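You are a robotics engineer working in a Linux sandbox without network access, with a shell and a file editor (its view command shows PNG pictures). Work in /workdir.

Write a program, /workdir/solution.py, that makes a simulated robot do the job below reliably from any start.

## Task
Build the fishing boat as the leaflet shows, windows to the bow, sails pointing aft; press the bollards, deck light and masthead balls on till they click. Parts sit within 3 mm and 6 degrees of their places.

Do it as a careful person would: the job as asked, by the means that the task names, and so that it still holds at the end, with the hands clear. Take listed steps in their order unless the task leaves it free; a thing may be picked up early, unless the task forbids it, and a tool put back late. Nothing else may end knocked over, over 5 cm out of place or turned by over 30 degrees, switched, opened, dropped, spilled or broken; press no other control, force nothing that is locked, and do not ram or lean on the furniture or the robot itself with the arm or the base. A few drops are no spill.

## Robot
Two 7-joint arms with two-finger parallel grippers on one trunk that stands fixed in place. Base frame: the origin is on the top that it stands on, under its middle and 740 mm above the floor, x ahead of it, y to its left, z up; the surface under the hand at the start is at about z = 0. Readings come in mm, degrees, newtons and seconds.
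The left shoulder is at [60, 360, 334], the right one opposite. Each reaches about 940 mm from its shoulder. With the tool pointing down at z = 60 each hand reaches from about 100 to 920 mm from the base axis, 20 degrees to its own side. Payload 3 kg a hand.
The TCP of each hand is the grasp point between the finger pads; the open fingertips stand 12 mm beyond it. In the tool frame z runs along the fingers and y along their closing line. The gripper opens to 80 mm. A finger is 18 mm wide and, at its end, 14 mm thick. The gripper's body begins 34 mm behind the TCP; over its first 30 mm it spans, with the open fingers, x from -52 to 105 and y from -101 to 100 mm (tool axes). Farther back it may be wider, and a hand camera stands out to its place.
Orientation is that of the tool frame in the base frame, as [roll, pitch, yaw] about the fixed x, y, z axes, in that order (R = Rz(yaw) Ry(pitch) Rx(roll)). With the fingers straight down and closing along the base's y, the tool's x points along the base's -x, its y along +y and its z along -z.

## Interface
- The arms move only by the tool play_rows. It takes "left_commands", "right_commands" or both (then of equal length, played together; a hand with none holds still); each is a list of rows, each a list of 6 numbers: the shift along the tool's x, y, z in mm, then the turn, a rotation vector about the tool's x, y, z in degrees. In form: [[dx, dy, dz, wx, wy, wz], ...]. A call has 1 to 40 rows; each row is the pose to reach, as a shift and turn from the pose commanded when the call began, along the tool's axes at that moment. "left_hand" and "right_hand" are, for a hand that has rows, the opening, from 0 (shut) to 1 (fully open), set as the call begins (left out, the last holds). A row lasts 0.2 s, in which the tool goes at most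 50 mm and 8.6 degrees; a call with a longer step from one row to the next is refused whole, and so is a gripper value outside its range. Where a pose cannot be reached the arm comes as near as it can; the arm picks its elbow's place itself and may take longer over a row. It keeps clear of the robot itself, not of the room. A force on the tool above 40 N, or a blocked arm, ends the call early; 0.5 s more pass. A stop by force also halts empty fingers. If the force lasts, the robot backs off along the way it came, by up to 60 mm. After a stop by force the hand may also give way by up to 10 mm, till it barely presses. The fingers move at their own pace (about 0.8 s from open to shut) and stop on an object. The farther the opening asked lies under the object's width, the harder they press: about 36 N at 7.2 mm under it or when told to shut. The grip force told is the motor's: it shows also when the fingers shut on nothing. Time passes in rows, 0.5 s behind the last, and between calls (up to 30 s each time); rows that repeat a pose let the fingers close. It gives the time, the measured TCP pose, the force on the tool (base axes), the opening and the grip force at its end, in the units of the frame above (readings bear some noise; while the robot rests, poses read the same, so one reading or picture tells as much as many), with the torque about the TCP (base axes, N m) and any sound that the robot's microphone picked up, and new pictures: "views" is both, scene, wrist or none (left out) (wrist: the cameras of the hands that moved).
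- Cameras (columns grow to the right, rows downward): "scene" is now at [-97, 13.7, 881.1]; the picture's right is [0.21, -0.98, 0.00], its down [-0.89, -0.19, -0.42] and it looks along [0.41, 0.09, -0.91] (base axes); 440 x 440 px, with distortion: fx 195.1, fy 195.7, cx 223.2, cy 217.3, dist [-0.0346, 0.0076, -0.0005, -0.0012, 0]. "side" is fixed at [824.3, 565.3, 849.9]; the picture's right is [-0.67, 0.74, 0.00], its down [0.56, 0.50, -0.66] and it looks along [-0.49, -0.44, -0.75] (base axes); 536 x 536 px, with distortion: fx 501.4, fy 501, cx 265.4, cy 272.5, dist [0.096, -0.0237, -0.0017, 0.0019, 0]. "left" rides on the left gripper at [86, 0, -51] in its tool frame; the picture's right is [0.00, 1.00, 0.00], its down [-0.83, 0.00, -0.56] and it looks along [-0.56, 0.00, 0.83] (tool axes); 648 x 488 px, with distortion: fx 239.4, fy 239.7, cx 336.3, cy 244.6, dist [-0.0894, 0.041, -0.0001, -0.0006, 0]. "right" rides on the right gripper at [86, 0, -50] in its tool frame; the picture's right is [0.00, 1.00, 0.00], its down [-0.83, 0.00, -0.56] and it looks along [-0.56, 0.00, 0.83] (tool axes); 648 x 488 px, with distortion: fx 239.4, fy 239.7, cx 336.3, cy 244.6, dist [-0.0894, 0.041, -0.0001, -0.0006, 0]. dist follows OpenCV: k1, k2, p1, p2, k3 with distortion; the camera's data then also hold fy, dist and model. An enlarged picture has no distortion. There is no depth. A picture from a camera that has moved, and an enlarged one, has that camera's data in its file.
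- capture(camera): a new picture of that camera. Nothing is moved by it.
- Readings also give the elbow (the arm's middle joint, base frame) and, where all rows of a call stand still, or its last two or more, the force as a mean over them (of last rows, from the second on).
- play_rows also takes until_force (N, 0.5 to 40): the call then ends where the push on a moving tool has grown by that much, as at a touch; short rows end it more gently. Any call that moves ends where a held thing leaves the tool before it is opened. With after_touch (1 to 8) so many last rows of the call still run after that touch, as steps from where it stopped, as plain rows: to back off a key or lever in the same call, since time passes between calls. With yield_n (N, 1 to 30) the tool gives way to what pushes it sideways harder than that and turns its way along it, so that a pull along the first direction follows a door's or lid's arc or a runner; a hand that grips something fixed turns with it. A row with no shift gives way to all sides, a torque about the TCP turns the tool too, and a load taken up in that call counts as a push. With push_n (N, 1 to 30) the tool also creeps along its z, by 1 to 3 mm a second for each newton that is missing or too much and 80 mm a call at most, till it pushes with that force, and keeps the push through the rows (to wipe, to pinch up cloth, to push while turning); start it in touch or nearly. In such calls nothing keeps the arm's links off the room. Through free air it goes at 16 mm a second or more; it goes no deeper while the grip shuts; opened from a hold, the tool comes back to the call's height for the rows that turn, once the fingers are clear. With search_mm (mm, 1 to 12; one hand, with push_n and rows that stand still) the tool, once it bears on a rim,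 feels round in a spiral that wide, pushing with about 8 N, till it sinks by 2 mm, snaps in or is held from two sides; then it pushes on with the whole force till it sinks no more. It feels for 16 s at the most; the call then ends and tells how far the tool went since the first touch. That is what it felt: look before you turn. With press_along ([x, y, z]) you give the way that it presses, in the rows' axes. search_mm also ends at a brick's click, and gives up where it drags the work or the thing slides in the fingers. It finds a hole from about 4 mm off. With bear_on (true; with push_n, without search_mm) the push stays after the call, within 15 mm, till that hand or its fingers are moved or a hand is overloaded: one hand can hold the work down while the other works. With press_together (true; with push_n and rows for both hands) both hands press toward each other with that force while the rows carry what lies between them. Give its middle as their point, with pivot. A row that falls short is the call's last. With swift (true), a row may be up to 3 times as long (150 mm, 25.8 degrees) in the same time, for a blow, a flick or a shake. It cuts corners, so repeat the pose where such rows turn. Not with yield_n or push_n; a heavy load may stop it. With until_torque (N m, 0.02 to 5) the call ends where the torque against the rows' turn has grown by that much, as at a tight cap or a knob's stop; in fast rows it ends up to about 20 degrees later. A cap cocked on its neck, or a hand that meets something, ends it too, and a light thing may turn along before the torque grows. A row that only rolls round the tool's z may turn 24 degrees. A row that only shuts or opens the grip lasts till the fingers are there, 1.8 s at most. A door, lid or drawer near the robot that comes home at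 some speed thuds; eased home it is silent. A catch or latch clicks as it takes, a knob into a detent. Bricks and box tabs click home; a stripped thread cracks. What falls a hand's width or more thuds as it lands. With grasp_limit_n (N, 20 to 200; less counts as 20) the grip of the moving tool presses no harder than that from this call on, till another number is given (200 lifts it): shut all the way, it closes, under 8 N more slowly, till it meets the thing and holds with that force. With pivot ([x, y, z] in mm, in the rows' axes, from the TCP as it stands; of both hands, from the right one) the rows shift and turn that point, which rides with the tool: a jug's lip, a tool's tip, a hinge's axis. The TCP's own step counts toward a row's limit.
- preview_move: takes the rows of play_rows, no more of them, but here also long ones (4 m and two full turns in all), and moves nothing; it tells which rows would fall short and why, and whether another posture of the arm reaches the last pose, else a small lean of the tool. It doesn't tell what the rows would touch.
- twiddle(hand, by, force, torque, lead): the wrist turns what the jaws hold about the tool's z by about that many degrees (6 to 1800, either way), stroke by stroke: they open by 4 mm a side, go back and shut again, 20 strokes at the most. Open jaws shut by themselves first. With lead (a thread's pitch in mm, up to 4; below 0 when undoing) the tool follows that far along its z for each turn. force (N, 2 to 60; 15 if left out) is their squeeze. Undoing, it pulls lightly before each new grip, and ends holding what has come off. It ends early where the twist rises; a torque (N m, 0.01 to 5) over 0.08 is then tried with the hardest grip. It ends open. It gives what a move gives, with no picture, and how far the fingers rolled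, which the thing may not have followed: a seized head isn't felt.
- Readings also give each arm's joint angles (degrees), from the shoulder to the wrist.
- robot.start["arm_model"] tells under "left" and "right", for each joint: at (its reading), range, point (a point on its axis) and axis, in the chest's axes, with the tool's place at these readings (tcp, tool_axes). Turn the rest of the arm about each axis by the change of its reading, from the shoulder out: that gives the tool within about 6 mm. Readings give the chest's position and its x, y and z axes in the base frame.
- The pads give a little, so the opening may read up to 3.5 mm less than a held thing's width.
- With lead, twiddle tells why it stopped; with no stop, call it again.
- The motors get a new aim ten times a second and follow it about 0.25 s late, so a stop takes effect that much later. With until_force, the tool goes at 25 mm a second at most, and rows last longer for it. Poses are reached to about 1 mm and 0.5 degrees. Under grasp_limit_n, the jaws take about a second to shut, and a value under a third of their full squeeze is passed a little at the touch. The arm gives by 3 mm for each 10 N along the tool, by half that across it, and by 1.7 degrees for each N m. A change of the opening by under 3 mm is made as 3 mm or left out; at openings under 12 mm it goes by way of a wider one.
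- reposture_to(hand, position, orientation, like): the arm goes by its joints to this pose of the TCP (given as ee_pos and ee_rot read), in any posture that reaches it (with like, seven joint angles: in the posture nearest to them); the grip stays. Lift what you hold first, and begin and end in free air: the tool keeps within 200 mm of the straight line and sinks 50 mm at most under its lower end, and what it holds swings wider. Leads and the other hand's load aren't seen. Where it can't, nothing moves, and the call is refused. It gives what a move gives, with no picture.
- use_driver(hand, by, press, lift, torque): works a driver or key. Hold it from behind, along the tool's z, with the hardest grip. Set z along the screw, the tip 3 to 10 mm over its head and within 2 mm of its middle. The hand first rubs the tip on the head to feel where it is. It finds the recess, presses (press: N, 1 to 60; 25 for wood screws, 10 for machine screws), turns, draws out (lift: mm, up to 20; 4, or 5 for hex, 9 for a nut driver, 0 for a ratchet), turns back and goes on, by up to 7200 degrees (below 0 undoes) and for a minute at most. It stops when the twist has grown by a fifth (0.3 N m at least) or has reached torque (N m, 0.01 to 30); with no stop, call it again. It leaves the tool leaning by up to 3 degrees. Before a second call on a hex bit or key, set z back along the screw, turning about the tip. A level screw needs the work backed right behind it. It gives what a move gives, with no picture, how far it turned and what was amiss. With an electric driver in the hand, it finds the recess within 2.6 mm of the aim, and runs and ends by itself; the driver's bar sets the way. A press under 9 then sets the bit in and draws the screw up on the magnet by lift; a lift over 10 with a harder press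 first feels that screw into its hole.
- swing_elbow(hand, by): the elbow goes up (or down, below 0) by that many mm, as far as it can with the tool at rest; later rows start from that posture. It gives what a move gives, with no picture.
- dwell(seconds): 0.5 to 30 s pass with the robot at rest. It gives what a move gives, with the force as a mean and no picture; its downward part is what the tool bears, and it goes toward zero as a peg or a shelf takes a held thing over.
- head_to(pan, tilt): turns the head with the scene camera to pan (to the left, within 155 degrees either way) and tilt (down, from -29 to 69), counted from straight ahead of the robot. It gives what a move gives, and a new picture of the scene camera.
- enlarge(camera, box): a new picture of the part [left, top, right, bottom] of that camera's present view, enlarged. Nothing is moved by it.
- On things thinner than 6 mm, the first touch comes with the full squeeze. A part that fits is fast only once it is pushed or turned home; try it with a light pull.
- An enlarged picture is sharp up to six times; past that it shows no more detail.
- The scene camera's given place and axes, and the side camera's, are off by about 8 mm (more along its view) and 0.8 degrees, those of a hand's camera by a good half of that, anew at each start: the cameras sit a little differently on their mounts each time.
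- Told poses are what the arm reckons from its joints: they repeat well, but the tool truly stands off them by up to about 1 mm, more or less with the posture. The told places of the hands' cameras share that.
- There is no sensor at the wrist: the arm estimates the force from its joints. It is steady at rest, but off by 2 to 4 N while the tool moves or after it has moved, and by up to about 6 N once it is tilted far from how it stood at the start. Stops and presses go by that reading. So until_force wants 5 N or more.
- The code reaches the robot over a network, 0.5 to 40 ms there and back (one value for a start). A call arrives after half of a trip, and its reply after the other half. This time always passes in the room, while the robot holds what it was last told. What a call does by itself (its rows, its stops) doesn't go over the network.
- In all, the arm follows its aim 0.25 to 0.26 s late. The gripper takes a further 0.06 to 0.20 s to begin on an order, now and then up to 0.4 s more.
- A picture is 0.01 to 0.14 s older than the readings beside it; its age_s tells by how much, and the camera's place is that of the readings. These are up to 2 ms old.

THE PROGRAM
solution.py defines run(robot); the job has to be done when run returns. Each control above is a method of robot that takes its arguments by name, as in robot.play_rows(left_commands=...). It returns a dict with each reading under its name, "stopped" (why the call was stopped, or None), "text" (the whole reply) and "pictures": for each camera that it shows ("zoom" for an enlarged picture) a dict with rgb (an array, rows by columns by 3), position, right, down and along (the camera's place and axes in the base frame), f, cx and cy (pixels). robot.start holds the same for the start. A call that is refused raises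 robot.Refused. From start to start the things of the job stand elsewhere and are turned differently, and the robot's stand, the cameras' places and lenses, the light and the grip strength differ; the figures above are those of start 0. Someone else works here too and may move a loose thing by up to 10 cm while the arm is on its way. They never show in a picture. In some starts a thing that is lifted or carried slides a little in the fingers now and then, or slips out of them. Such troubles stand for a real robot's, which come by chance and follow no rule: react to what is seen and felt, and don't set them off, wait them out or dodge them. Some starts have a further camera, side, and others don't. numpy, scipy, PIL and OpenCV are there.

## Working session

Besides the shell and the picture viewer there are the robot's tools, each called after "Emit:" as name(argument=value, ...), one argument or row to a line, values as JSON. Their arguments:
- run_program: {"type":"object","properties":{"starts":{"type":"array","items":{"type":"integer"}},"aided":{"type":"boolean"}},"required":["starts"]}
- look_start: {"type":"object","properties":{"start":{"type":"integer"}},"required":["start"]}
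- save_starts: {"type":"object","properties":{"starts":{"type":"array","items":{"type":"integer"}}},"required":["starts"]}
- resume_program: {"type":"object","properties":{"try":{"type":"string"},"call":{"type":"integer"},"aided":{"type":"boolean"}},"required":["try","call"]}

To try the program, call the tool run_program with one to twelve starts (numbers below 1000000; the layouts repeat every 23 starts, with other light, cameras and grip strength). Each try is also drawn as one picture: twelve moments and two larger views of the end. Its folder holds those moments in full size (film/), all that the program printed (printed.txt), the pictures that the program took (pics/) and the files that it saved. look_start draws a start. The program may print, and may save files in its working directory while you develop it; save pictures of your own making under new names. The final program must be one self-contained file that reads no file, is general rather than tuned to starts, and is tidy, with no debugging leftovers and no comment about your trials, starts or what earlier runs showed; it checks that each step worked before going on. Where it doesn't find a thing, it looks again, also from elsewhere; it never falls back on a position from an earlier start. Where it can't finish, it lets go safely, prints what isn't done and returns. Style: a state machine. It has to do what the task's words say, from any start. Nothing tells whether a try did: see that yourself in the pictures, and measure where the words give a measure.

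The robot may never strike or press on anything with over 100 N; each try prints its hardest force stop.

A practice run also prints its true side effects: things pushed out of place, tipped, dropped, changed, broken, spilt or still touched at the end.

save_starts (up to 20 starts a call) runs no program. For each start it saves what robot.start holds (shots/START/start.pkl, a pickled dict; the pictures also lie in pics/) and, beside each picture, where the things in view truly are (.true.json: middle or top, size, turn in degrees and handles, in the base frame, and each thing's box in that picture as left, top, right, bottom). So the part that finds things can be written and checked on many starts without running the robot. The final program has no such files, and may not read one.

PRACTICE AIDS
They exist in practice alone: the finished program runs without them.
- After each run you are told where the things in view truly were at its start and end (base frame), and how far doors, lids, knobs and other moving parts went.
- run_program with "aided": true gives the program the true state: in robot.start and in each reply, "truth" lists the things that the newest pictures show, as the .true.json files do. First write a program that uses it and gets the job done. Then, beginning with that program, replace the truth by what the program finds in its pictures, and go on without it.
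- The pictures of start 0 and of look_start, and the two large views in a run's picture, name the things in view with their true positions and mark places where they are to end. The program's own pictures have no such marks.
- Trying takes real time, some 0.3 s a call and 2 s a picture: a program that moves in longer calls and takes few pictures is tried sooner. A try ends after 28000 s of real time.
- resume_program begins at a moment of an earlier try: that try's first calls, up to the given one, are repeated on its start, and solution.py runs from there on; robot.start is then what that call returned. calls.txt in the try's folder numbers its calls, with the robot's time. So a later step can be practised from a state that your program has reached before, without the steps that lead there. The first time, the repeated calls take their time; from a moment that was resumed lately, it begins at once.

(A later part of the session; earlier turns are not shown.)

```bash
cd /workdir && bash dev/seg.sh 35_73 170 252 | grep -v "next_target\|== search\|STRANGER" | cut -c1-190 | awk '{k=$0; sub(/^ *\[[0-9]+\]/,"",k); if(k!=p) print; p=k}' | head -70
```

```text
[170] measure_fitted: 1 cover 0.97 share 0.58 off [0.01, 0.16, -0.09] [0, -0.1, -0.1]
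[170] == plan teal fish load t=223 m287
[170] transfer: right cost 20.2 (pick 13.1 place 7.0) w44/56 grip [-9. 0 22.9] tilt 15 slant 15/15 q [ -18. 10. -16. 158. -151. -27. 15.] -> [ 34. -4. 40. 164. 40. 5. -41.] z 
[170] == approach teal fish load t=223 m287
[175] r rows1 [0. 0 0. 0 0. 0.] right_hand=0.7 -> [252.2, -398.3, 97.6] F [0.4, 0.4, 1.6] w 56.0 0
[177] find_again: (250.23 -388.74 -0.00 | yaw 103.7 lean 0)
[177] == take teal fish load t=244 m287
[178] r rows4 [ 9.3 -0.3 38.5 0 0 0.3] uf=10 -> [252.3, -397.6, 58.5] F [0.2, -0.8, 0.3] w 56.0 0.1
[179] triangulate: 2 (250.24 -388.48 -0.25 | yaw 104.0 lean 0) [5.85, -0.13, 59.22]
[180] r rows8 [ 8.7 -0.2 34.8 -0.1 0 -0.4] uf=10 -> [252.0, -396.5, 22.5] F [-1.0, -1.9, 1.9] w 56.0 0
[181] triangulate: 3 (250.21 -388.36 -0.36 | yaw 103.8 lean 0) [-2.25, -0.25, 23.87]
[182] r rows1 [0. 0 0. 0 0. 0.] right_hand=0 -> [251.9, -396.5, 22.5] F [-0.9, -2.1, 1.8] w 43.2 25.7
[183] r rows7 [-19.5 0.1 -72.4 0 0. 0 ] -> [252.3, -397.1, 81.0] F [0.9, 1.3, 0.1] w 20 0 stopped in row 6 (right hand): the held thing left the tool; the commanded pose is no
[183] BLOCKED a part slipped in the right hand
[183] == recover teal fish load t=252 m287
[184] r rows1 [0. 0 0. 0 0. 0.] right_hand=0 -> [252.3, -397.1, 80.9] F [0, 1.3, 0.4] w 0 20
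[185] r rows2 [ -4.3 0 -16. 0 0. 0 ] -> [252.4, -396.8, 97.4] F [-1.1, -0.7, -2.4] w 0 20.2
[190] identify: [ 258.9 -423.4 12. ] r28
[190] == plan teal fish load t=259 m287
[190] transfer: NONE
[190] transfer: ASIDE teal fish load right cost 24.2 (pick 12.5 place 11.7) w44/68 grip [-8.4 0 20.2][0, -5, 0, -9, 0, -7] tilt 126 slant 37/36 q [ 0 -6. 3. 169. -34. 51. -36.
[190] transfer: NONE
[190] transfer: ASIDE teal fish load right cost 25.1 (pick 10.7 place 14.4) w44/62 grip [-4.1 0 19.1][0, -2, 0, -9, 0, 0] tilt 90 slant 9/0 q [ 20. 14. -47. 154. -158. -27. 68
[190] transfer: NONE
[190] transfer: ASIDE teal fish load right cost 25.6 (pick 10.7 place 14.9) w44/62 grip [-4.1 0 19.1][0, -2, 0, -9, 0, 0] tilt 90 slant 9/0 q [ 20. 14. -47. 154. -158. -27. 68
[190] transfer: NONE
[190] transfer: ASIDE teal fish load right cost 25.9 (pick 10.7 place 15.2) w44/62 grip [-4.1 0 19.1][0, -2, 0, -9, 0, 0] tilt 90 slant 9/0 q [ 20. 14. -47. 154. -158. -27. 68
[190] transfer: NONE
[190] transfer: ASIDE teal fish load right cost 26.2 (pick 12.5 place 13.8) w44/68 grip [-8.4 0 20.2][0, -5, 0, -9, 0, -7] tilt 126 slant 37/36 q [ 0 -6. 3. 169. -34. 51. -36.
[190] transfer: NONE
[190] transfer: ASIDE deck light left cost 45.2 (pick 29.3 place 15.2) w16/80 grip [-7.5 0 -6.8][-2, 26, 1, 3, 0, 5] tilt 117 slant 27/27 q [ 38. 82. 67. 62. -44. 65. -76.] ->
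[190] transfer: left cost 5.3 (pick 2.1 place 2.5) w16/28 grip [-5.6 0 13. ] tilt 90 slant 0/90 q [ 64. 30. -1. 116. 1. 34. 3.] -> [ 36. 31. 5. 118. 30. 116. 17.] z 141 idle 0
[190] == approach teal fish load t=259 m287
[196] l rows1 [0. 0 0. 0 0. 0.] left_hand=1.0 -> [221.9, -390.5, 91.0] F [1.3, 1.5, 0.7] w 80 0.1
[198] find_again: (161.44 -384.84 8.00 | yaw 33.1 lean 90)
[198] == plan teal fish load t=301 m287
[198] transfer: NONE
[198] transfer: ASIDE teal fish load left cost 25.4 (pick 9.7 place 15.7) w44/60 grip [-3.7 0 15.5][0, 2, 0, 1, 0, 2] tilt 113 slant 23/23 q [ 43. 68. 45. 71. -34. 40. -35.] -
[198] transfer: NONE
[198] transfer: ASIDE teal fish load left cost 25.4 (pick 9.7 place 15.7) w44/60 grip [-3.7 0 15.5][0, 2, 0, 1, 0, 2] tilt 113 slant 23/23 q [ 43. 68. 45. 71. -34. 40. -35.] -
[198] transfer: NONE
[198] transfer: ASIDE teal fish load left cost 25.5 (pick 9.7 place 15.8) w44/60 grip [-3.7 0 15.5][0, 2, 0, 1, 0, 2] tilt 113 slant 23/23 q [ 43. 68. 45. 71. -34. 40. -35.] -
[198] transfer: NONE
[198] transfer: ASIDE teal fish load left cost 26.2 (pick 9.7 place 16.5) w44/60 grip [-3.7 0 15.5][0, 2, 0, 1, 0, 2] tilt 113 slant 23/23 q [ 43. 68. 45. 71. -34. 40. -35.] -
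[198] transfer: NONE
[198] transfer: ASIDE teal fish load right cost 26.9 (pick 10.8 place 14.8) w44/62 grip [-4.6 0 18.7][0, 2, 0, 10, 0, 1] tilt 90 slant 10/0 q [ 20. 15. -48. 154. -157. -28. -1
[198] transfer: NONE
[198] transfer: ASIDE deck light left cost 42.6 (pick 27.5 place 15.1) w16/80 grip [-7.4 0 21.7][1, 28, 0, -1, 0, -2] tilt 64 slant 26/26 q [ 37. 81. 66. 65. -45. 63. -71.] ->
[198] transfer: left cost 4.6 (pick 1.1 place 3.5) w16/28 grip [-5.6 0 13. ] tilt 90 slant 0/90 q [ 64. 31. -1. 115. 1. 35. -177.] -> [ 36. 31. 5. 118. 30. 116. 17.] z 141 idl
[198] == approach teal fish load t=301 m287
[200] l rows1 [0. 0 0. 0 0. 0.] left_hand=1.0 -> [216.1, -393.5, 90.5] F [1.9, 1.4, 0.4] w 80 0
[202] find_again: (162.50 -385.25 8.00 | yaw -156.4 lean 90)
[202] == take teal fish load t=333 m287
[203] l rows4 [ 6.5 -0.4 41.3 -1.2 -0.3 -2.7] uf=10 -> [204.0, -397.3, 50.6] F [1.2, 0.9, 1.6] w 80 0
[204] triangulate: 2 (162.40 -385.44 7.92 | yaw 17.9 lean 90) [-11.28, -28.02, 52.9]
[205] l rows8 [ 5.6 -0.4 36.3 -0.6 0.2 -1.4] uf=10 -> [194.7, -400.7, 15.4] F [1.5, 2.6, 0.5] w 80 0.1
[206] triangulate: 3 (162.25 -385.50 7.87 | yaw 21.1 lean 90) [-17.2, -27.68, 17.09]
[207] l rows1 [0. 0 0. 0 0. 0.] left_hand=0 -> [194.6, -400.7, 15.4] F [1.7, 2.6, 0.5] w 0 20.3
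[208] l rows1 [0. 0 0. 0 0. 0.] left_hand=1.0 -> [194.6, -400.7, 15.4] F [1.6, 2.7, 0.5] w 80 0.1
[208] BLOCKED the grip missed the part
[208] == recover teal fish load t=341 m287
[209] l rows7 [ -9.4 -0.1 -79.1 0 0. 0 ] -> [217.9, -390.7, 90.7] F [1.6, 2.1, 0.7] w 80 0.1
[209] == plan teal fish load t=342 m287
[209] transfer: NONE
[209] transfer: ASIDE teal fish load left cost 25.3 (pick 9.6 place 15.7) w44/60 grip [-3.7 0 15.5][0, 2, 0, 1, 0, 2] tilt 113 slant 23/23 q [ 43. 68. 45. 71. -34. 40. -35.] -
[209] transfer: NONE
[209] transfer: ASIDE teal fish load left cost 25.3 (pick 9.6 place 15.7) w44/60 grip [-3.7 0 15.5][0, 2, 0, 1, 0, 2] tilt 113 slant 23/23 q [ 43. 68. 45. 71. -34. 40. -35.] -
[209] transfer: NONE
[209] transfer: ASIDE teal fish load left cost 25.4 (pick 9.6 place 15.8) w44/60 grip [-3.7 0 15.5][0, 2, 0, 1, 0, 2] tilt 113 slant 23/23 q [ 43. 68. 45. 71. -34. 40. -35.] -
[209] transfer: NONE
```

```bash
cd /workdir && bash dev/seg.sh 35_73 376 416 | grep -v "next_target\|== search\|STRANGER\|NONE" | cut -c1-190 | awk '{k=$0; sub(/^ *\[[0-9]+\]/,"",k); if(k!=p) print; p=k}' | grep -v "ASIDE teal" | head -40; cat dev/m1.py; cat dev/p2.py
```

```text
[376] measure_fitted: 1 cover 0.93 share 0.76 off [0.01, 0.08, -0.38] [0, 0.1, -0.1]
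[376] == plan teal fish load t=733 m287
[376] BLOCKED no way to bring the teal fish load to its place
[376] == recover cabin roof t=733 m287
[376] == plan cabin roof t=733 m287
[376] transfer: right cost 4.0 (pick 3.6 place 0.4) w58/70 grip [ 0 0 13.6] tilt 0 slant 0/0 q [ 26. 7. 0 156. 0 17. 27.] -> [ 68. -2. 0 146. 0 36. -9.] z 133 idle 0
[376] == approach cabin roof t=733 m287
[378] r rows1 [0. 0 0. 0 0. 0.] right_hand=0.88 -> [419.8, -184.2, 88.4] F [-1.4, -0.6, 1.0] w 70 0.2
[380] find_again: (419.53 -183.19 0.00 | yaw -1.2 lean 0)
[380] == take cabin roof t=765 m287
[381] r rows4 [ 0.2 0.9 39.8 0 -0.2 0.1] uf=10 -> [419.4, -183.1, 48.9] F [-1.3, 0.9, 2.8] w 70 0
[382] triangulate: 2 (419.52 -183.21 0.08 | yaw -1.2 lean 0) [0.34, -0.18, 48.99]
[383] r rows8 [ 0.3 -0.2 35.4 0 0.3 0 ] uf=10 -> [419.9, -183.4, 13.4] F [1.1, -1.8, 0.4] w 70 0.1
[384] triangulate: 3 (419.55 -183.20 0.00 | yaw -1.1 lean 0) [0.16, 0.11, 13.37]
[385] r rows1 [0. 0 0. 0 0. 0.] right_hand=0 -> [419.9, -183.1, 13.5] F [0.8, -2.0, 0.4] w 57.6 26.0
[386] r rows7 [ 0.3 0 -74.9 0 0. 0 ] -> [419.4, -183.7, 60.3] F [-0.8, -0.1, -0.6] w 14.0 0.1 stopped in row 5 (right hand): the held thing left the tool; the commanded pose i
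[386] BLOCKED a part slipped in the right hand
[386] == recover cabin roof t=773 m287
[387] r rows1 [0. 0 0. 0 0. 0.] right_hand=0 -> [419.4, -183.7, 60.4] F [0, -0.8, -0.6] w 0 19.4
[388] r rows3 [ 0 0. -28. 0 0. 0.] -> [419.0, -183.9, 88.2] F [0.2, -0.1, -1.4] w 0 19.7
[392] identify: [ 419.7 -184.7 12. ] r37
[392] == plan cabin roof t=778 m287
[392] transfer: right cost 4.1 (pick 3.8 place 0.3) w58/70 grip [0 0 13.6] tilt 0 slant 0/0 q [ 28. 7. -2. 156. 1. 17. 28.] -> [ 68. -2. 0 146. 0 36. -9.] z 133 idle 0
[392] == approach cabin roof t=778 m287
[395] r rows1 [0. 0 0. 0 0. 0.] right_hand=0.88 -> [419.5, -183.4, 88.7] F [-0.3, 1.5, -0.7] w 70 0
[397] find_again: (419.21 -183.12 0.00 | yaw -2.3 lean 0)
[397] == take cabin roof t=783 m287
[398] r rows4 [ 0.2 -0.1 40.1 0 0 0. ] uf=10 -> [420, -183.0, 48.7] F [-2.0, -0.4, 0.2] w 70 0.1
[399] triangulate: 2 (419.32 -183.21 -0.44 | yaw -2.2 lean 0) [0.61, -0.3, 48.89]
[400] r rows8 [ 0.6 -0.3 35.3 0 0 0 ] uf=10 -> [419.6, -183.5, 13.2] F [-0.4, 1.5, 0.4] w 70 0.1
[401] triangulate: 3 (419.35 -183.21 -0.40 | yaw -2.2 lean 0) [0.35, 0.17, 13.3]
[402] r rows1 [0. 0 0. 0 0. 0.] right_hand=0 -> [419.5, -183.6, 13.3] F [-0.1, 1.8, 0.9] w 57.6 25.7
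[403] r rows7 [ 0 -0.1 -75.4 0 0. 0 ] -> [418.8, -183.9, 88.7] F [-2.2, -0.4, -2.2] w 57.6 26.2
[403] == carry cabin roof t=791 m287
[405] measure_grip: [0.2, 0, 0, 0, 0.4, 0] share 0.80 0.78 part (232.35 59.96 170.39 | yaw 76.5 lean 0.6)
[405] == sight cabin roof t=793 m287
[407] measure_seat: (232.37 59.75 119.59 | yaw -103.4 lean 0) hull (222.42 17.98 -0.43 | yaw -103.4 lean 0)
[407] == aim cabin roof t=793 m287
[408] r rows4 [ 0.1 0.4 31.7 -0.2 -0.5 -0.2] uf=14 -> [232.3, 59.6, 151.7] F [-0.1, -0.2, 1.6] w 57.6 25.9
[409] measure_grip: [0.1, 0, -0.1, 0, 0, 0] share 0.83 0.83 part (231.76 59.53 138.55 | yaw 76.9 lean 0.3)
exec(open('/workdir/dev/p2.py').read().split("def routes")[0])
ims=[]
for n in A:
    b=load(n); W=b.world; S=1.1
    im=np.full((520,620,3),255,np.uint8)
    px=lambda P:np.c_[(60-P[:,1])*S,(430-P[:,0])*S].astype(np.int32)
    for t in W.things([W.head]):
        for s in t.shape.solids:
            P=carry(t.pose,s.reshape(-1,3))
            cv2.polylines(im,[cv2.convexHull(px(P))],True,(0,0,0) if t not in W.parts.values() else (200,0,0),1)
    for x,y,r,_,_ in W.body[:2]: cv2.circle(im,tuple(px(np.array([[x,y]]))[0].tolist()),int((r+35)*S),(0,0,255),1)
    for s,p in W.parts.items():
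        if p.parent is None: cv2.putText(im,s.name.split()[-1][:5],tuple(px(p.pose[None,:3,3])[0].tolist()),0,0.4,(0,120,0),1)
    cv2.putText(im,n,(5,15),0,0.6,(0,0,0),1)
    ims.append(im)
cv2.imwrite('v/a.png',np.hstack(ims))
import sys; A=sys.argv[1:]; sys.argv=['x']; exec(open('/workdir/dev/replay.py').read().split("if __name__")[0])
import io
LOG=io.StringIO()
class R: n=0; t=0; f=None
REC=R
def load(n):
    d=json.loads(open(rundir(n)+'/snaps.jsonl').readline())
    b=Builder(Fake(n)); restore(b.world,d); W=b.world
    if int(n.split('_')[0])<13: W.table[:,1]=W.table[:,1]
    for h in b.hands.values(): W.postures[h.arm]=np.array(d['hands'][h.name]['q']); W.openings[h.arm]=80
    b.scout.bare[:]=True
    return b
def routes(b,T):
    W=b.world; part=T.part
    h=b.hands[T.pick.arm]; o=W.other(h.arm)
    r0=find_route(W,o,T.idle,b.hands[o].spheres()); W.postures[o]=T.idle
    W.openings[h.arm]=T.hold['opening']
    r1=find_route(W,h.arm,T.pick.posture,h.spheres())
    W.postures[h.arm]=T.pick.posture; h.load=part; h.grip=T.hold['grip']; part.parent=None; h.stand(shifted(T.pick.pose,APPROACH*UP)); W.openings[h.arm]=T.hold['width']
    r2=find_route(W,h.arm,T.place.posture,h.spheres(),[part]); h.load=None
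    W.postures[h.arm]=T.place.posture
    return ' '.join('NOROUTE' if x is None else str(len(x)) for x in (r0,r1,r2))
def offline(n,only=None):
    b=load(n); W=b.world; tries=0; t00=time.time()
    if only: b.cramped={}
    else:
        for _ in range(2):
            st=b.survey(); _print(n,'cramped',[s.name for s in STEPS if W.parts[s] in b.cramped],'%.0fs'%(time.time()-t00),flush=True)
            if st is State.PLAN: break
            rs=[b.planner.rim_grip(a,b.planner.idles(a)[0]) for a in W.arms]; _print(n,'SLIDE',pp(W.hull.pose),pp(b.berth),[r and round(r.cost,1) for r in rs]); W.hull.put(b.berth)
    while b.todo:
        t0=time.time(); T=None
        if not only or only in b.step.name:
            T=b.next_transfer()
            dt=time.time()-t0; t0=time.time()
            msg=routes(b,T)+' %.1fs'%(time.time()-t0) if T else ''
            if VERB or not T or T.targets.aside or 'NOR' in msg or T.cost>19 or dt>25: _print(n,b.step.name[:14].ljust(14),tr(T) if VERB else tr(T).split(' q ')[0],'%.1fs'%dt,msg,flush=True)
        if T and T.targets.aside and tries<6: T.part.put(T.targets.poses[T.place.index]); b.cramped.pop(T.part,None); tries+=1; continue
        s=b.step
        if T is None and (not only or only in s.name) and s not in b.put_off: b.put_off.add(s); continue
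        tries=0; W.parts[s].put(W.hull.pose@frame(s.seat),W.hull); b.todo.remove(s); b.put_off=set()
    _print(n,'total %.0fs'%(time.time()-t00),flush=True)
VERB=0
if __name__=='__main__':
    only=None
    for a in A:
        if a=='v': VERB=1
        elif a[0].isalpha(): only=a
        else: offline(a,only)
```

```bash
cd /workdir && grep -n "== \(approach\|check\|set_aside\|push_home\|make_room\|survey\)" runs/035_start3/log.txt | sed 's/^[0-9]*://; s/ t=.*//' | awk '{printf "%s; ", $0}' | sed 's/== //g' | cut -c1-2500; echo; bash dev/seg.sh 35_3 395 452 | grep -v "next_target\|== search\|STRANGER\|NONE" | cut -c1-170 | awk '{k=$0; sub(/^ *\[[0-9]+\]/,"",k); if(k!=p) print; p=k}' | head -70
```

```text
[47] survey winch drum; [47] approach winch drum; [68] check winch drum; [69] approach port bollard; [95] check port bollard; [95] approach starboard bollard; [133] check starboard bollard; [133] approach orange fish load; [154] check orange fish load; [155] approach teal fish load; [162] approach teal fish load; [165] approach teal fish load; [186] check teal fish load; [187] approach deckhouse; [202] approach deckhouse; [211] approach deckhouse; [237] check deckhouse; [238] approach smokestack; [266] check smokestack; [267] approach wheelhouse; [288] check wheelhouse; [289] approach cabin roof; [313] check cabin roof; [314] approach deck light; [325] approach deck light; [329] approach deck light; [333] approach deck light; [350] set_aside deck light; [354] approach deck light; [386] check deck light; [387] push_home deck light; [408] check deck light; [408] push_home deck light; [423] check deck light; [423] approach red side lamp; [447] check red side lamp; [451] approach fore mast; [473] check fore mast; [474] approach aft mast; [497] check aft mast; [498] approach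 mast collar; [522] check mast collar; [523] approach orange sail; [552] check orange sail; [556] approach green side lamp; [571] set_aside green side lamp; [575] approach green side lamp; [913] set_aside green side lamp; [917] approach green side lamp; [1105] set_aside green side lamp; [1109] approach green side lamp; [1136] set_aside green side lamp; [1140] approach green side lamp; [1181] set_aside green side lamp; [1185] approach green side lamp; [1215] set_aside green side lamp; [1219] approach green side lamp; 

[395] r rows1 [ 0 0 1.4 0 0. 0 ] -> [287.8, 98.5, 169.5] F [0.5, -0.8, 1.8] w 0 21.4
[396] r rows1 [0.1 0 1.4 0 0. 0 ] -> [287.9, 98.7, 169.2] F [-0.3, -0.7, 3.7] w 0 21.6
[397] r rows1 [0. 0 1.4 0 0. 0 ] -> [287.9, 98.8, 169.2] F [-0.9, -2.0, 6.6] w 0 21.1
[398] r rows1 [0 0.2 1.4 0 0. 0 ] -> [288.0, 98.8, 169.2] F [-1.8, -3.6, 11.1] w 0 21.0
[399] r rows1 [-0.1 0.5 1.4 0 0. 0 ] -> [288.0, 98.7, 169.2] F [-2.4, -1.8, 12.8] w 0 21.1
[400] r rows1 [-0.2 0.3 1.4 0 0. 0 ] -> [287.9, 98.6, 169.2] F [-0.4, -1.4, 13.9] w 0 20.8
[401] r rows1 [0. 0.1 1.4 0 0. 0 ] -> [287.9, 98.7, 169.1] F [-1.1, -3.1, 19.1] w 0 21.5
[402] r rows1 [0. 0.4 1.4 0 0. 0 ] -> [287.9, 98.7, 169.1] F [-1.5, -4.2, 21.4] w 0 21.0
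[403] r rows1 [0 0.6 1.4 0 0. 0 ] -> [287.9, 98.6, 169.2] F [-2.7, -3.0, 25.3] w 0 21.3
[404] r rows1 [-0.2 0.5 1.4 0 0. 0 ] -> [287.8, 98.6, 169.2] F [-0.8, -3.2, 26.8] w 0 21.2
[405] r rows1 [0. 0.4 1.4 0 0. 0 ] -> [287.8, 98.6, 169.2] F [-0.9, -3.9, 29.1] w 0 21.1
[406] r rows1 [0.1 0.5 1.4 0 0. 0 ] -> [287.8, 98.5, 169.2] F [-2.2, -3.1, 32.9] w 0 21.3
[407] r rows1 [ 0 -0.1 -12.2 0 0. 0 ] -> [287.2, 96.8, 169.7] F [1.3, 2.3, 6.9] w 0 20.7
[408] r rows7 [ 0 -0.4 -73.9 0 0. 0 ] -> [287.1, 97.2, 240.6] F [-0.6, -1.7, -0.5] w 0 21.0
[408] == check deck light t=701 m308
[408] == push_home deck light t=701 m308
[410] r rows1 [0. 0 0. 0 0. 0.] right_hand=0 -> [286.9, 98.4, 247.6] F [0.3, -0.8, -0.3] w 0 20.9
[412] r rows15 [ 0.3 -0.1 72.9 0 0. 0 ] uf=8 -> [287.3, 98.3, 175.1] F [1.3, 0.5, 0.6] w 0 21.6
[413] r rows1 [ 0 0 1.4 0 0. 0 ] -> [287.6, 98.3, 173.6] F [1.2, -0.5, 0.9] w 0 20.6
[414] r rows1 [0. 0.1 1.4 0 0. 0 ] -> [287.4, 98.6, 172.2] F [0.4, -0.6, 0.8] w 0 21.1
[415] r rows1 [-0.1 0.2 1.4 0 0. 0 ] -> [287.4, 98.4, 170.9] F [-0.2, -0.6, 1.9] w 0 21.3
[416] r rows1 [-0.2 0.2 1.4 0 0. 0 ] -> [287.3, 98.5, 169.4] F [-0.4, -0.7, 1.4] w 0 21.0
[417] r rows1 [-0.2 0.2 1.4 0 0. 0 ] -> [286.6, 97.3, 167.7] F [0.9, -0.5, 0.1] w 0 21.2
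[418] r rows1 [0 0.2 1.4 0 0. 0 ] -> [286.9, 97.5, 166.5] F [1.3, -0.4, 0.7] w 0 21.6
[419] r rows1 [0. 0.1 1.4 0 0. 0 ] -> [286.7, 97.8, 164.9] F [0.7, -0.2, 1.0] w 0 21.5
[420] r rows1 [-0.1 0.1 1.4 0 0. 0 ] -> [287.0, 97.9, 164.1] F [0, -1.2, 0.9] w 0 20.9
[421] r rows1 [-0.1 0.3 1.4 0 0. 0 ] -> [286.4, 97.1, 161.8] F [0.5, 0.5, 1.4] w 0 20.8
[422] r rows1 [0. 0 0. 0 0. 0.] -> [286.5, 97.1, 161.8] F [0.3, 0.3, 1.7] w 0 20.7
[423] r rows8 [ -0.1 0.1 -85.8 0 0. 0 ] -> [286.1, 96.6, 248.2] F [1.0, -0.7, 0.2] w 0 21.0
[423] == check deck light t=716 m308
[423] == plan red side lamp t=716 m308
[423] transfer: left cost 4.5 (pick 2.4 place 1.4) w13/25 grip [ 0 0 14.5] tilt 0 slant 0/0 q [ 2. 3. -1. 161. 0 15. -89.] -> [ 47. -18. 0 162. 0 36. -133.] z 142 idle 0
[423] == approach red side lamp t=716 m308
[429] l rows1 [0. 0 0. 0 0. 0.] left_hand=0.31 -> [430.3, 351.2, 89.4] F [-0.8, 0, -0.9] w 25.8 0.2
[431] find_again: (429.82 351.54 -0.00 | yaw 0 lean 0)
[431] == take red side lamp t=729 m308
[432] l rows4 [ 0.3 -0.4 39.9 0.1 -0.2 -0.1] uf=10 -> [429.7, 351.4, 49.6] F [-0.4, 0.7, 0.6] w 25.8 0.1
[433] triangulate: 2 (429.82 351.63 0.28 | yaw 90 lean 0) [0.41, 0.09, 49.79]
[434] l rows8 [ 0.3 0.1 35.3 0.1 0.3 0 ] uf=10 -> [430.3, 351.9, 14.2] F [0.2, -0.3, 0.5] w 25.8 0
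[435] triangulate: 3 (429.88 351.60 0.19 | yaw 90 lean 0) [-0.37, -0.55, 14.03]
[436] l rows1 [0. 0 0. 0 0. 0.] left_hand=0 -> [430.3, 351.8, 14.4] F [0.6, -0.2, 0.7] w 11.9 27.4
[437] l rows7 [ 0.3 -0.1 -75. 0 0. 0 ] -> [430.7, 351.9, 89.7] F [-0.9, 0.7, -1.6] w 11.9 26.5
[437] == carry red side lamp t=738 m308
[439] measure_grip: [0, -0.1, -0.5, 0, 0, 0] share 0.35 0.54 part (307.19 98.92 177.58 | yaw 0.2 lean 0.2)
[439] == sight red side lamp t=740 m308
[441] measure_seat: (308.15 97.72 127.76 | yaw -89.3 lean 0) hull (287.92 54.71 -0.33 | yaw -89.6 lean 0)
[441] == aim red side lamp t=740 m308
[442] l rows5 [ 0.5 1.3 39.8 0.2 0.1 0 ] uf=14 -> [308.2, 97.9, 152.4] F [-1.9, 0, 1.1] w 11.9 27.3
[443] measure_grip: [0, 0.1, 0, 0, 0, 0] share 0.57 0.57 part (307.69 97.79 138.12 | yaw 0.3 lean 0.2)
[443] == set_on red side lamp t=743 m308
[444] l rows6 [0 0 7.9 0 0. 0 ] uf=7 -> [308.0, 97.6, 144.4] F [-0.1, 0.9, -1.2] w 11.9 27.2
[445] l rows1 [ 0 0 1.6 0 0. 0 ] uf=7 -> [308.4, 97.8, 143.0] F [-0.9, -0.6, -0.8] w 11.9 27.0
[445] == let_go red side lamp t=746 m308
[446] l rows1 [0. 0 0. 0 0. 0.] left_hand=0.25 -> [308.3, 97.8, 143.0] F [-0.9, -0.7, -0.6] w 20 0
[447] l rows5 [ 0 0 -49. 0 0. 0.] -> [308.2, 97.4, 191.6] F [-0.1, -1.7, -2.9] w 20 0.1
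[447] == check red side lamp t=748 m308
[448] measure_fitted: 1 cover 0.97 share 0.26 off [0.15, -0.02, 0.1] [0, 0, 0]
[451] measure_fitted: 2 cover 0.99 share 0.55 off [0.53, -0.07, 0.18] [0, 0.1, 0]
[451] == plan green side lamp t=750 m308
[451] BLOCKED no way to bring the green side lamp to its place
[451] == recover fore mast t=750 m308
[451] == plan fore mast t=750 m308
[451] transfer: left cost 5.5 (pick 4.7 place 0.8) w10/22 grip [ 1. 0 115.9] tilt 15 slant 15/15 q [ -15. -21. 1. 159. 3. 56. -172.] -> [ 56. 2. 2. 131. 8. 61. -156.] z 1
[451] == approach fore mast t=750 m308
```

```bash
cd /workdir && bash dev/seg.sh 35_3 354 392 | grep -v "next_target\|== search\|STRANGER\|NONE" | cut -c1-170 | head -70; cat > dev/n4.py <<'EOF'
exec(open('/workdir/dev/ev.py').read())
run,name=A[0],A[1]; ims=[]
step=next(s for s in STEPS if s.name==name)
for c in map(int,A[2:]):
    try: e=at(run,c)
    except StopIteration: _print('no',c); continue
    b,h,v=stage(e); W=b.world; part=W.parts[step]
    P=part.pose if part.pose is not None else W.seat(step)
    ims.append(crop(v,part.shape,[P],400,str(c),grow=1.6 if part.shape.radius<30 else .7))
sheet(ims,min(len(ims),4))
EOF
```

```text
[354] r rows7 [-20.8 -0.1 -73.3 0 0. 0 ] -> [360.7, -259.0, 91.3] F [-0.2, -0.1, -0.6] w 22.9 0
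[354] == plan deck light t=630 m308
[354] transfer: left cost 5.3 (pick 1.1 place 2.7) w16/28 grip [-5.6 0 13. ] tilt 90 slant 0/90 q [ 62. 42. 2. 94. -2. 44. -85.] -> [ 24. 31. 4. 119. 32. 116. 17.] z 141 
[354] == approach deck light t=630 m308
[359] l rows1 [0. 0 0. 0 0. 0.] left_hand=0.35 -> [362.4, -258.7, 88.6] F [1.0, -0.1, 1.3] w 28.1 0
[361] find_again: (350.15 -266.09 8.00 | yaw 68.7 lean 90)
[361] == take deck light t=648 m308
[362] l rows4 [-1.7 0.2 39.9 0.1 -0.4 0.2] uf=10 -> [361.5, -259.7, 48.4] F [-0.5, -0.1, -1.3] w 28.1 0
[363] triangulate: 2 (350.19 -266.08 7.86 | yaw 9.1 lean 90) [-13.17, -0.17, 40.44]
[364] l rows7 [-0.2 -0.3 34.8 0.1 0.2 -0.6] uf=10 -> [360.8, -259.3, 14.1] F [-0.8, -1.0, -0.5] w 28.1 0.1
[365] triangulate: 3 (349.60 -266.26 7.28 | yaw 14.0 lean 90) [-12.94, 0.29, 6.87]
[366] l rows1 [0. 0 0. 0 0. 0.] left_hand=0 -> [360.7, -259.2, 14.0] F [-0.8, -0.7, -0.4] w 15.1 27.0
[367] l rows7 [ -0.4 -0.1 -74.5 0 0. 0 ] -> [360.2, -259.4, 88.6] F [-0.3, -0.9, -3.4] w 15.1 27.3
[367] == carry deck light t=656 m308
[371] measure_grip: [0, 0, 0, 0, 0, 0] share 0.81 0.81 part (286.42 97.84 177.92 | yaw -179.8 lean 0.2)
[371] == sight deck light t=662 m308
[373] measure_seat: (287.06 98.44 127.78 | yaw -89.6 lean 0) hull (287.33 55.48 -0.23 | yaw -89.6 lean 0)
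[373] == aim deck light t=662 m308
[374] l rows5 [-39.5 0.5 -0.7 0 -0.2 0 ] uf=14 -> [293.9, 98.1, 154.0] F [-2.6, -1.4, 16.5] w 15.1 26.8
[375] measure_grip: [0, 0, 0, 0, 0, 0] share 0.82 0.82 part (286.97 98.28 141.19 | yaw -179.9 lean 0.4)
[375] == press deck light t=664 m308
[376] l rows8 [-11.8 0 0 0 0. 0 ] uf=7 -> [293.5, 98.1, 143.5] F [-1.9, -1.2, 20.7] w 15.1 26.8
[377] l rows1 [-1.4 0 -0.1 0 0. 0 ] -> [293.7, 98.0, 142.1] F [-2.8, -1.8, 19.5] w 15.1 26.7
[378] l rows1 [-1.4 -0.1 0 0. 0 0. ] -> [293.5, 98.0, 140.9] F [-0.7, -2.3, 20.4] w 15.1 26.7
[379] l rows1 [-1.4 -0.1 -0.3 0 0. 0 ] -> [293.8, 98.0, 139.5] F [-2.9, -3.2, 20.3] w 14.8 27.0
[380] l rows1 [-1.4 -0.3 0 0. 0 0. ] -> [293.9, 97.9, 138.2] F [-1.1, -2.3, 22.5] w 14.8 26.9
[381] l rows1 [ 0.2 0 0 0. 0 0. ] -> [293.9, 97.9, 138.2] F [-1.1, -1.9, 22.3] w 14.8 27.3
[382] measure_grip: [0, 0, 0, 0, 0, 0] share 0.03 0.31 part (286.78 98.23 125.27 | yaw -179.9 lean 0.6)
[383] l rows1 [0. 0 0. 0 0. 0.] -> [293.9, 97.9, 138.2] F [-1.2, -2.0, 22.3] w 14.8 26.3
[384] measure_grip: [0, 0, 0, 0, 0, 0] share 0.03 0.29 part (286.77 98.23 125.28 | yaw -179.9 lean 0.6)
[384] == let_go deck light t=672 m308
[385] l rows1 [0. 0 0. 0 0. 0.] left_hand=0.29 -> [293.9, 97.9, 138.1] F [-1.8, -3.5, 5.0] w 22.6 0.1
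[386] l rows5 [53.1 0 0.2 0 0. 0 ] -> [293.5, 97.7, 186.9] F [-1.5, -2.9, 3.0] w 22.6 0.1
[386] == check deck light t=675 m308
[387] measure_fitted: 1 cover 0.46 share 0.46 off [0.34, 0.05, 5.95] [0, 0.1, 0]
[387] == push_home deck light t=675 m308
[392] r rows1 [0. 0 0. 0 0. 0.] right_hand=0 -> [286.7, 97.4, 243.4] F [1.1, -1.0, 0.5] w 0 21.2
```

```bash
cd /workdir && python3 dev/n4.py 35_3 "deck light" 371 375 382 387; cat dev/tt.py | head -20; python3 dev/tt.py 35_3 366 424 "deck light" "cabin roof" "smokestack"| cut -c1-200; python3 - <<'EOF'
import pickle
f=open('/workdir/runs/035_start3/calls.pkl','rb')
while 1:
    n,name,k,r=pickle.load(f)
    if 367<=n<=386 and isinstance(r,dict) and 'left_ft_force' in r: print(n,name,r['left_ee_pos'],r['left_ee_rot'],r['left_ft_force'],r['left_torque'],r['left_joint angles'],r.get('heard'))
    if n>386: break
EOF
```

```text
# tt.py RUN from to "name"... : changes of the true poses over the run (exact names), at most 14 lines
exec(open('/workdir/dev/ev.py').read())
for run in runs(A[0]):
    seen=[]; out=[]
    for c in calls_of(run):
        if int(A[1])<=c[0]<=int(A[2]) and isinstance(c[3],dict) and c[3].get('truth'):
            for t in c[3]['truth']:
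                if t['name'] in A[3:]:
                    key=np.r_[t['centre'],(t.get('tilt') or 0)/2]
                    if not any(n==t['name'] and np.abs(k-key).max()<3 for n,k in seen[-6:]):
                        seen.append((t['name'],key)); out.append(f"{c[0]} {t['name'][:8]} {np.int_(t['centre']).tolist()} y{t.get('yaw'):.0f} t{t.get('tilt')}")
    _print(run,' | '.join(out[-14:]))
35_3 366 cabin ro [287, 98, 128] y91 t0 | 366 smokesta [287, 145, 111] y121 t0 | 366 deck lig [354, -263, 8] y-59 t90 | 367 deck lig [354, -263, 82] y-59 t90 | 368 deck lig [356, -39, 168] y145 t119 |
367 play_rows [360.2, -259.4, 88.6] [-179.9, 0.3, 30.3] [-0.3, -0.9, -3.4] [0.13, 0.06, -0.1] [61.0, 42.2, 3.5, 93.5, -2.9, 44.4, -84.0] None
368 reposture_to [358.2, -33.3, 175.9] [-143.0, -28.3, 104.6] [-2.0, -1.7, 1.2] [0.2, 0.01, -0.12] [40.8, 26.8, 4.6, 105.9, 17.6, 88.9, -27.1] None
369 reposture_to [293.2, 97.5, 370.5] [5.2, -89.8, -4.8] [-1.1, -3.1, 2.4] [0.23, -0.04, -0.24] [23.5, 11.3, 3.1, 118.3, 38.5, 133.4, 29.2] None
370 reposture_to [293.2, 97.9, 190.5] [-177.3, -90.0, 177.6] [-3.3, -1.8, 3.5] [0.22, -0.23, -0.14] [24.3, 30.8, 4.2, 118.7, 31.5, 115.6, 17.3] None
374 play_rows [293.9, 98.1, 154.0] [178.6, -90.0, -178.4] [-2.6, -1.4, 16.5] [0.23, -0.16, -0.15] [24.4, 35.9, 4.3, 117.0, 30.6, 112.8, 15.7] None
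376 play_rows [293.5, 98.1, 143.5] [-2.3, -89.8, 2.6] [-1.9, -1.2, 20.7] [0.28, -0.2, 0.05] [24.4, 37.4, 4.3, 116.4, 30.4, 112.0, 15.2] None
377 play_rows [293.7, 98.0, 142.1] [-1.9, -89.8, 2.0] [-2.8, -1.8, 19.5] [0.34, -0.14, -0.14] [24.4, 37.6, 4.3, 116.3, 30.4, 111.9, 15.2] None
378 play_rows [293.5, 98.0, 140.9] [-4.6, -89.8, 4.8] [-0.7, -2.3, 20.4] [0.23, -0.18, -0.23] [24.4, 37.8, 4.3, 116.3, 30.4, 111.8, 15.1] None
379 play_rows [293.8, 98.0, 139.5] [-2.8, -89.8, 3.0] [-2.9, -3.2, 20.3] [0.23, -0.23, -0.18] [24.4, 38.0, 4.3, 116.2, 30.3, 111.8, 15.1] None
380 play_rows [293.9, 97.9, 138.2] [-8.5, -89.8, 8.7] [-1.1, -2.3, 22.5] [0.24, -0.17, -0.23] [24.4, 38.2, 4.3, 116.1, 30.3, 111.7, 15.0] None
381 play_rows [293.9, 97.9, 138.2] [-8.3, -89.8, 8.5] [-1.1, -1.9, 22.3] [0.23, -0.15, -0.22] [24.4, 38.2, 4.3, 116.1, 30.3, 111.7, 15.0] None
383 play_rows [293.9, 97.9, 138.2] [-8.3, -89.8, 8.5] [-1.2, -2.0, 22.3] [0.23, -0.16, -0.22] [24.4, 38.2, 4.3, 116.1, 30.3, 111.7, 15.0] None
385 play_rows [293.9, 97.9, 138.1] [-7.0, -89.8, 7.2] [-1.8, -3.5, 5.0] [0.2, -0.36, -0.18] [24.3, 38.2, 4.4, 116.1, 30.3, 111.6, 15.0] None
386 play_rows [293.5, 97.7, 186.9] [170.1, -89.8, -169.8] [-1.5, -2.9, 3.0] [0.22, -0.17, -0.29] [23.8, 31.2, 4.7, 118.6, 31.2, 115.1, 17.4] None
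```

View /workdir/v/a.png

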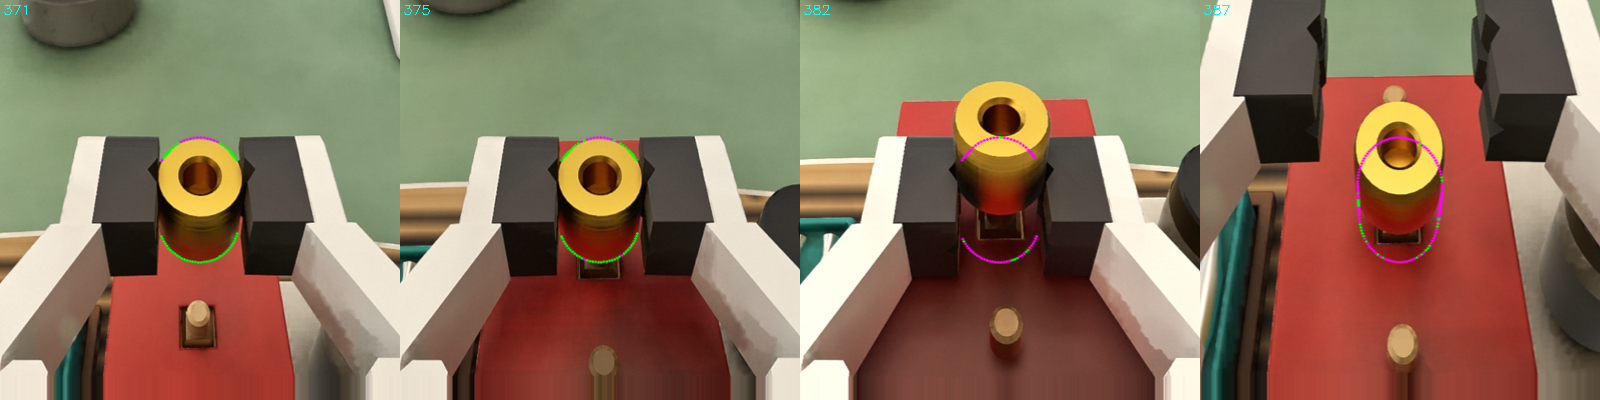

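```bash
cd /workdir && awk -F'[][]' '$2>=314 && $2<=365' runs/035_start3/log.txt | grep "examine: deck\|find_again\|triangulate\|measure_grip\|ASIDE deck" | cut -c1-170; python3 dev/tt.py 35_3 0 366 "deck light"; cat > dev/n5.py <<'EOF'
exec(open('/workdir/dev/ev.py').read())
run=A[0]; print=_print
print([(e['call'],e['caller'][-3:-1]) for e in looks(run) if int(A[1])<=e['call']<=int(A[2]) and 'wide' not in e['caller']])
EOF
python3 dev/n5.py 35_3 314 366
```

```text
[314]   transfer: ASIDE deck light right cost 27.5 (pick 13.2 place 13.6) w16/75 grip [-8.2  0.   5.2][-1, 23, 0, 2, 0, 2] tilt 111 slant 21/21 q [   3.   66.   79.  134.
[325]   examine: deck light (80.75 36.65 8.00 | yaw 61.5 lean 90.0) cover 0.80 share 0.56 0.2s
[325]   find_again: (80.75 36.65 8.00 | yaw 61.5 lean 90.0) 0.3s
[325]   transfer: ASIDE deck light right cost 25.1 (pick 12.4 place 12.7) w16/77 grip [-7.5 -0.  13.6][-2, 24, 0, 2, 0, 5] tilt 79 slant 11/11 q [  -0.   57.   78.  140. 
[329]   examine: deck light (80.89 52.88 8.00 | yaw 88.4 lean 90.0) cover 0.84 share 0.56 0.3s
[329]   find_again: (80.89 52.88 8.00 | yaw 88.4 lean 90.0) 0.3s
[329]   transfer: ASIDE deck light right cost 25.0 (pick 12.5 place 12.5) w16/73 grip [-8.5  0.   3.7][-1, 22, 0, 3, 0, 3] tilt 107 slant 17/17 q [   2.   61.   78.  137.
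[333]   examine: deck light (79.92 37.02 8.00 | yaw 77.4 lean 90.0) cover 0.80 share 0.53 0.2s
[333]   find_again: (79.92 37.02 8.00 | yaw 77.4 lean 90.0) 0.3s
[333]   transfer: ASIDE deck light right cost 24.3 (pick 11.8 place 12.5) w16/76 grip [-7.7 -0.  12.8][0, 24, 0, 1, 0, -1] tilt 74 slant 16/16 q [   3.   57.   77.  137. 
[337]   examine: deck light (79.85 36.65 8.00 | yaw 96.0 lean 90.0) cover 0.81 share 0.54 0.2s
[337]   find_again: (79.85 36.65 8.00 | yaw 96.0 lean 90.0) 0.2s
[339]   triangulate: 2 (79.84 36.79 7.48 | yaw 86.5 lean 90.0) [-2.99, -22.94, 46.01]
[341]   triangulate: 3 (80.01 37.37 7.90 | yaw -86.0 lean 90.0) [-9.79, -23.91, 10.83]
[350]   measure_grip: [0.0, 0.0, 0.3, 0.0, -0.0, -0.0] share 0.46 0.49 part (352.21 -264.92 84.09 | yaw -75.2 lean 90.1) 0.2s
[361]   examine: deck light (350.15 -266.09 8.00 | yaw 68.7 lean 90.0) cover 0.82 share 0.54 0.2s
[361]   find_again: (350.15 -266.09 8.00 | yaw 68.7 lean 90.0) 0.3s
[363]   triangulate: 2 (350.19 -266.08 7.86 | yaw 9.1 lean 90.0) [-13.17, -0.17, 40.44]
[365]   triangulate: 3 (349.60 -266.26 7.28 | yaw 14.0 lean 90.0) [-12.94, 0.29, 6.87]
35_3 0 deck lig [81, 43, 8] y-80 t90 | 342 deck lig [104, 40, 8] y-1 t91 | 343 deck lig [105, 45, 84] y-1 t91 | 344 deck lig [166, 38, 124] y-40 t81 | 345 deck lig [232, 76, 180] y-25 t88 | 346 deck lig [252, 54, 190] y-43 t83 | 347 deck lig [385, -161, 107] y-60 t80 | 348 deck lig [401, -217, 107] y-63 t82 | 349 deck lig [355, -263, 84] y-58 t90 | 351 deck lig [354, -263, 14] y-58 t90 | 352 deck lig [354, -263, 8] y-60 t90
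[(314, ['inspect', 'close_view']), (325, ['find_again', 'close_view']), (329, ['find_again', 'close_view']), (333, ['find_again', 'close_view']), (337, ['find_again', 'close_view']), (339, ['take', 'close_view']), (341, ['take', 'close_view']), (350, ['measure_grip', 'close_view']), (361, ['find_again', 'close_view']), (363, ['take', 'close_view']), (365, ['take', 'close_view'])]
```

```bash
cd /workdir && python3 dev/n4.py 35_3 "deck light" 325 329 337 341 350 361 363 365
```

```text
(no output)
```

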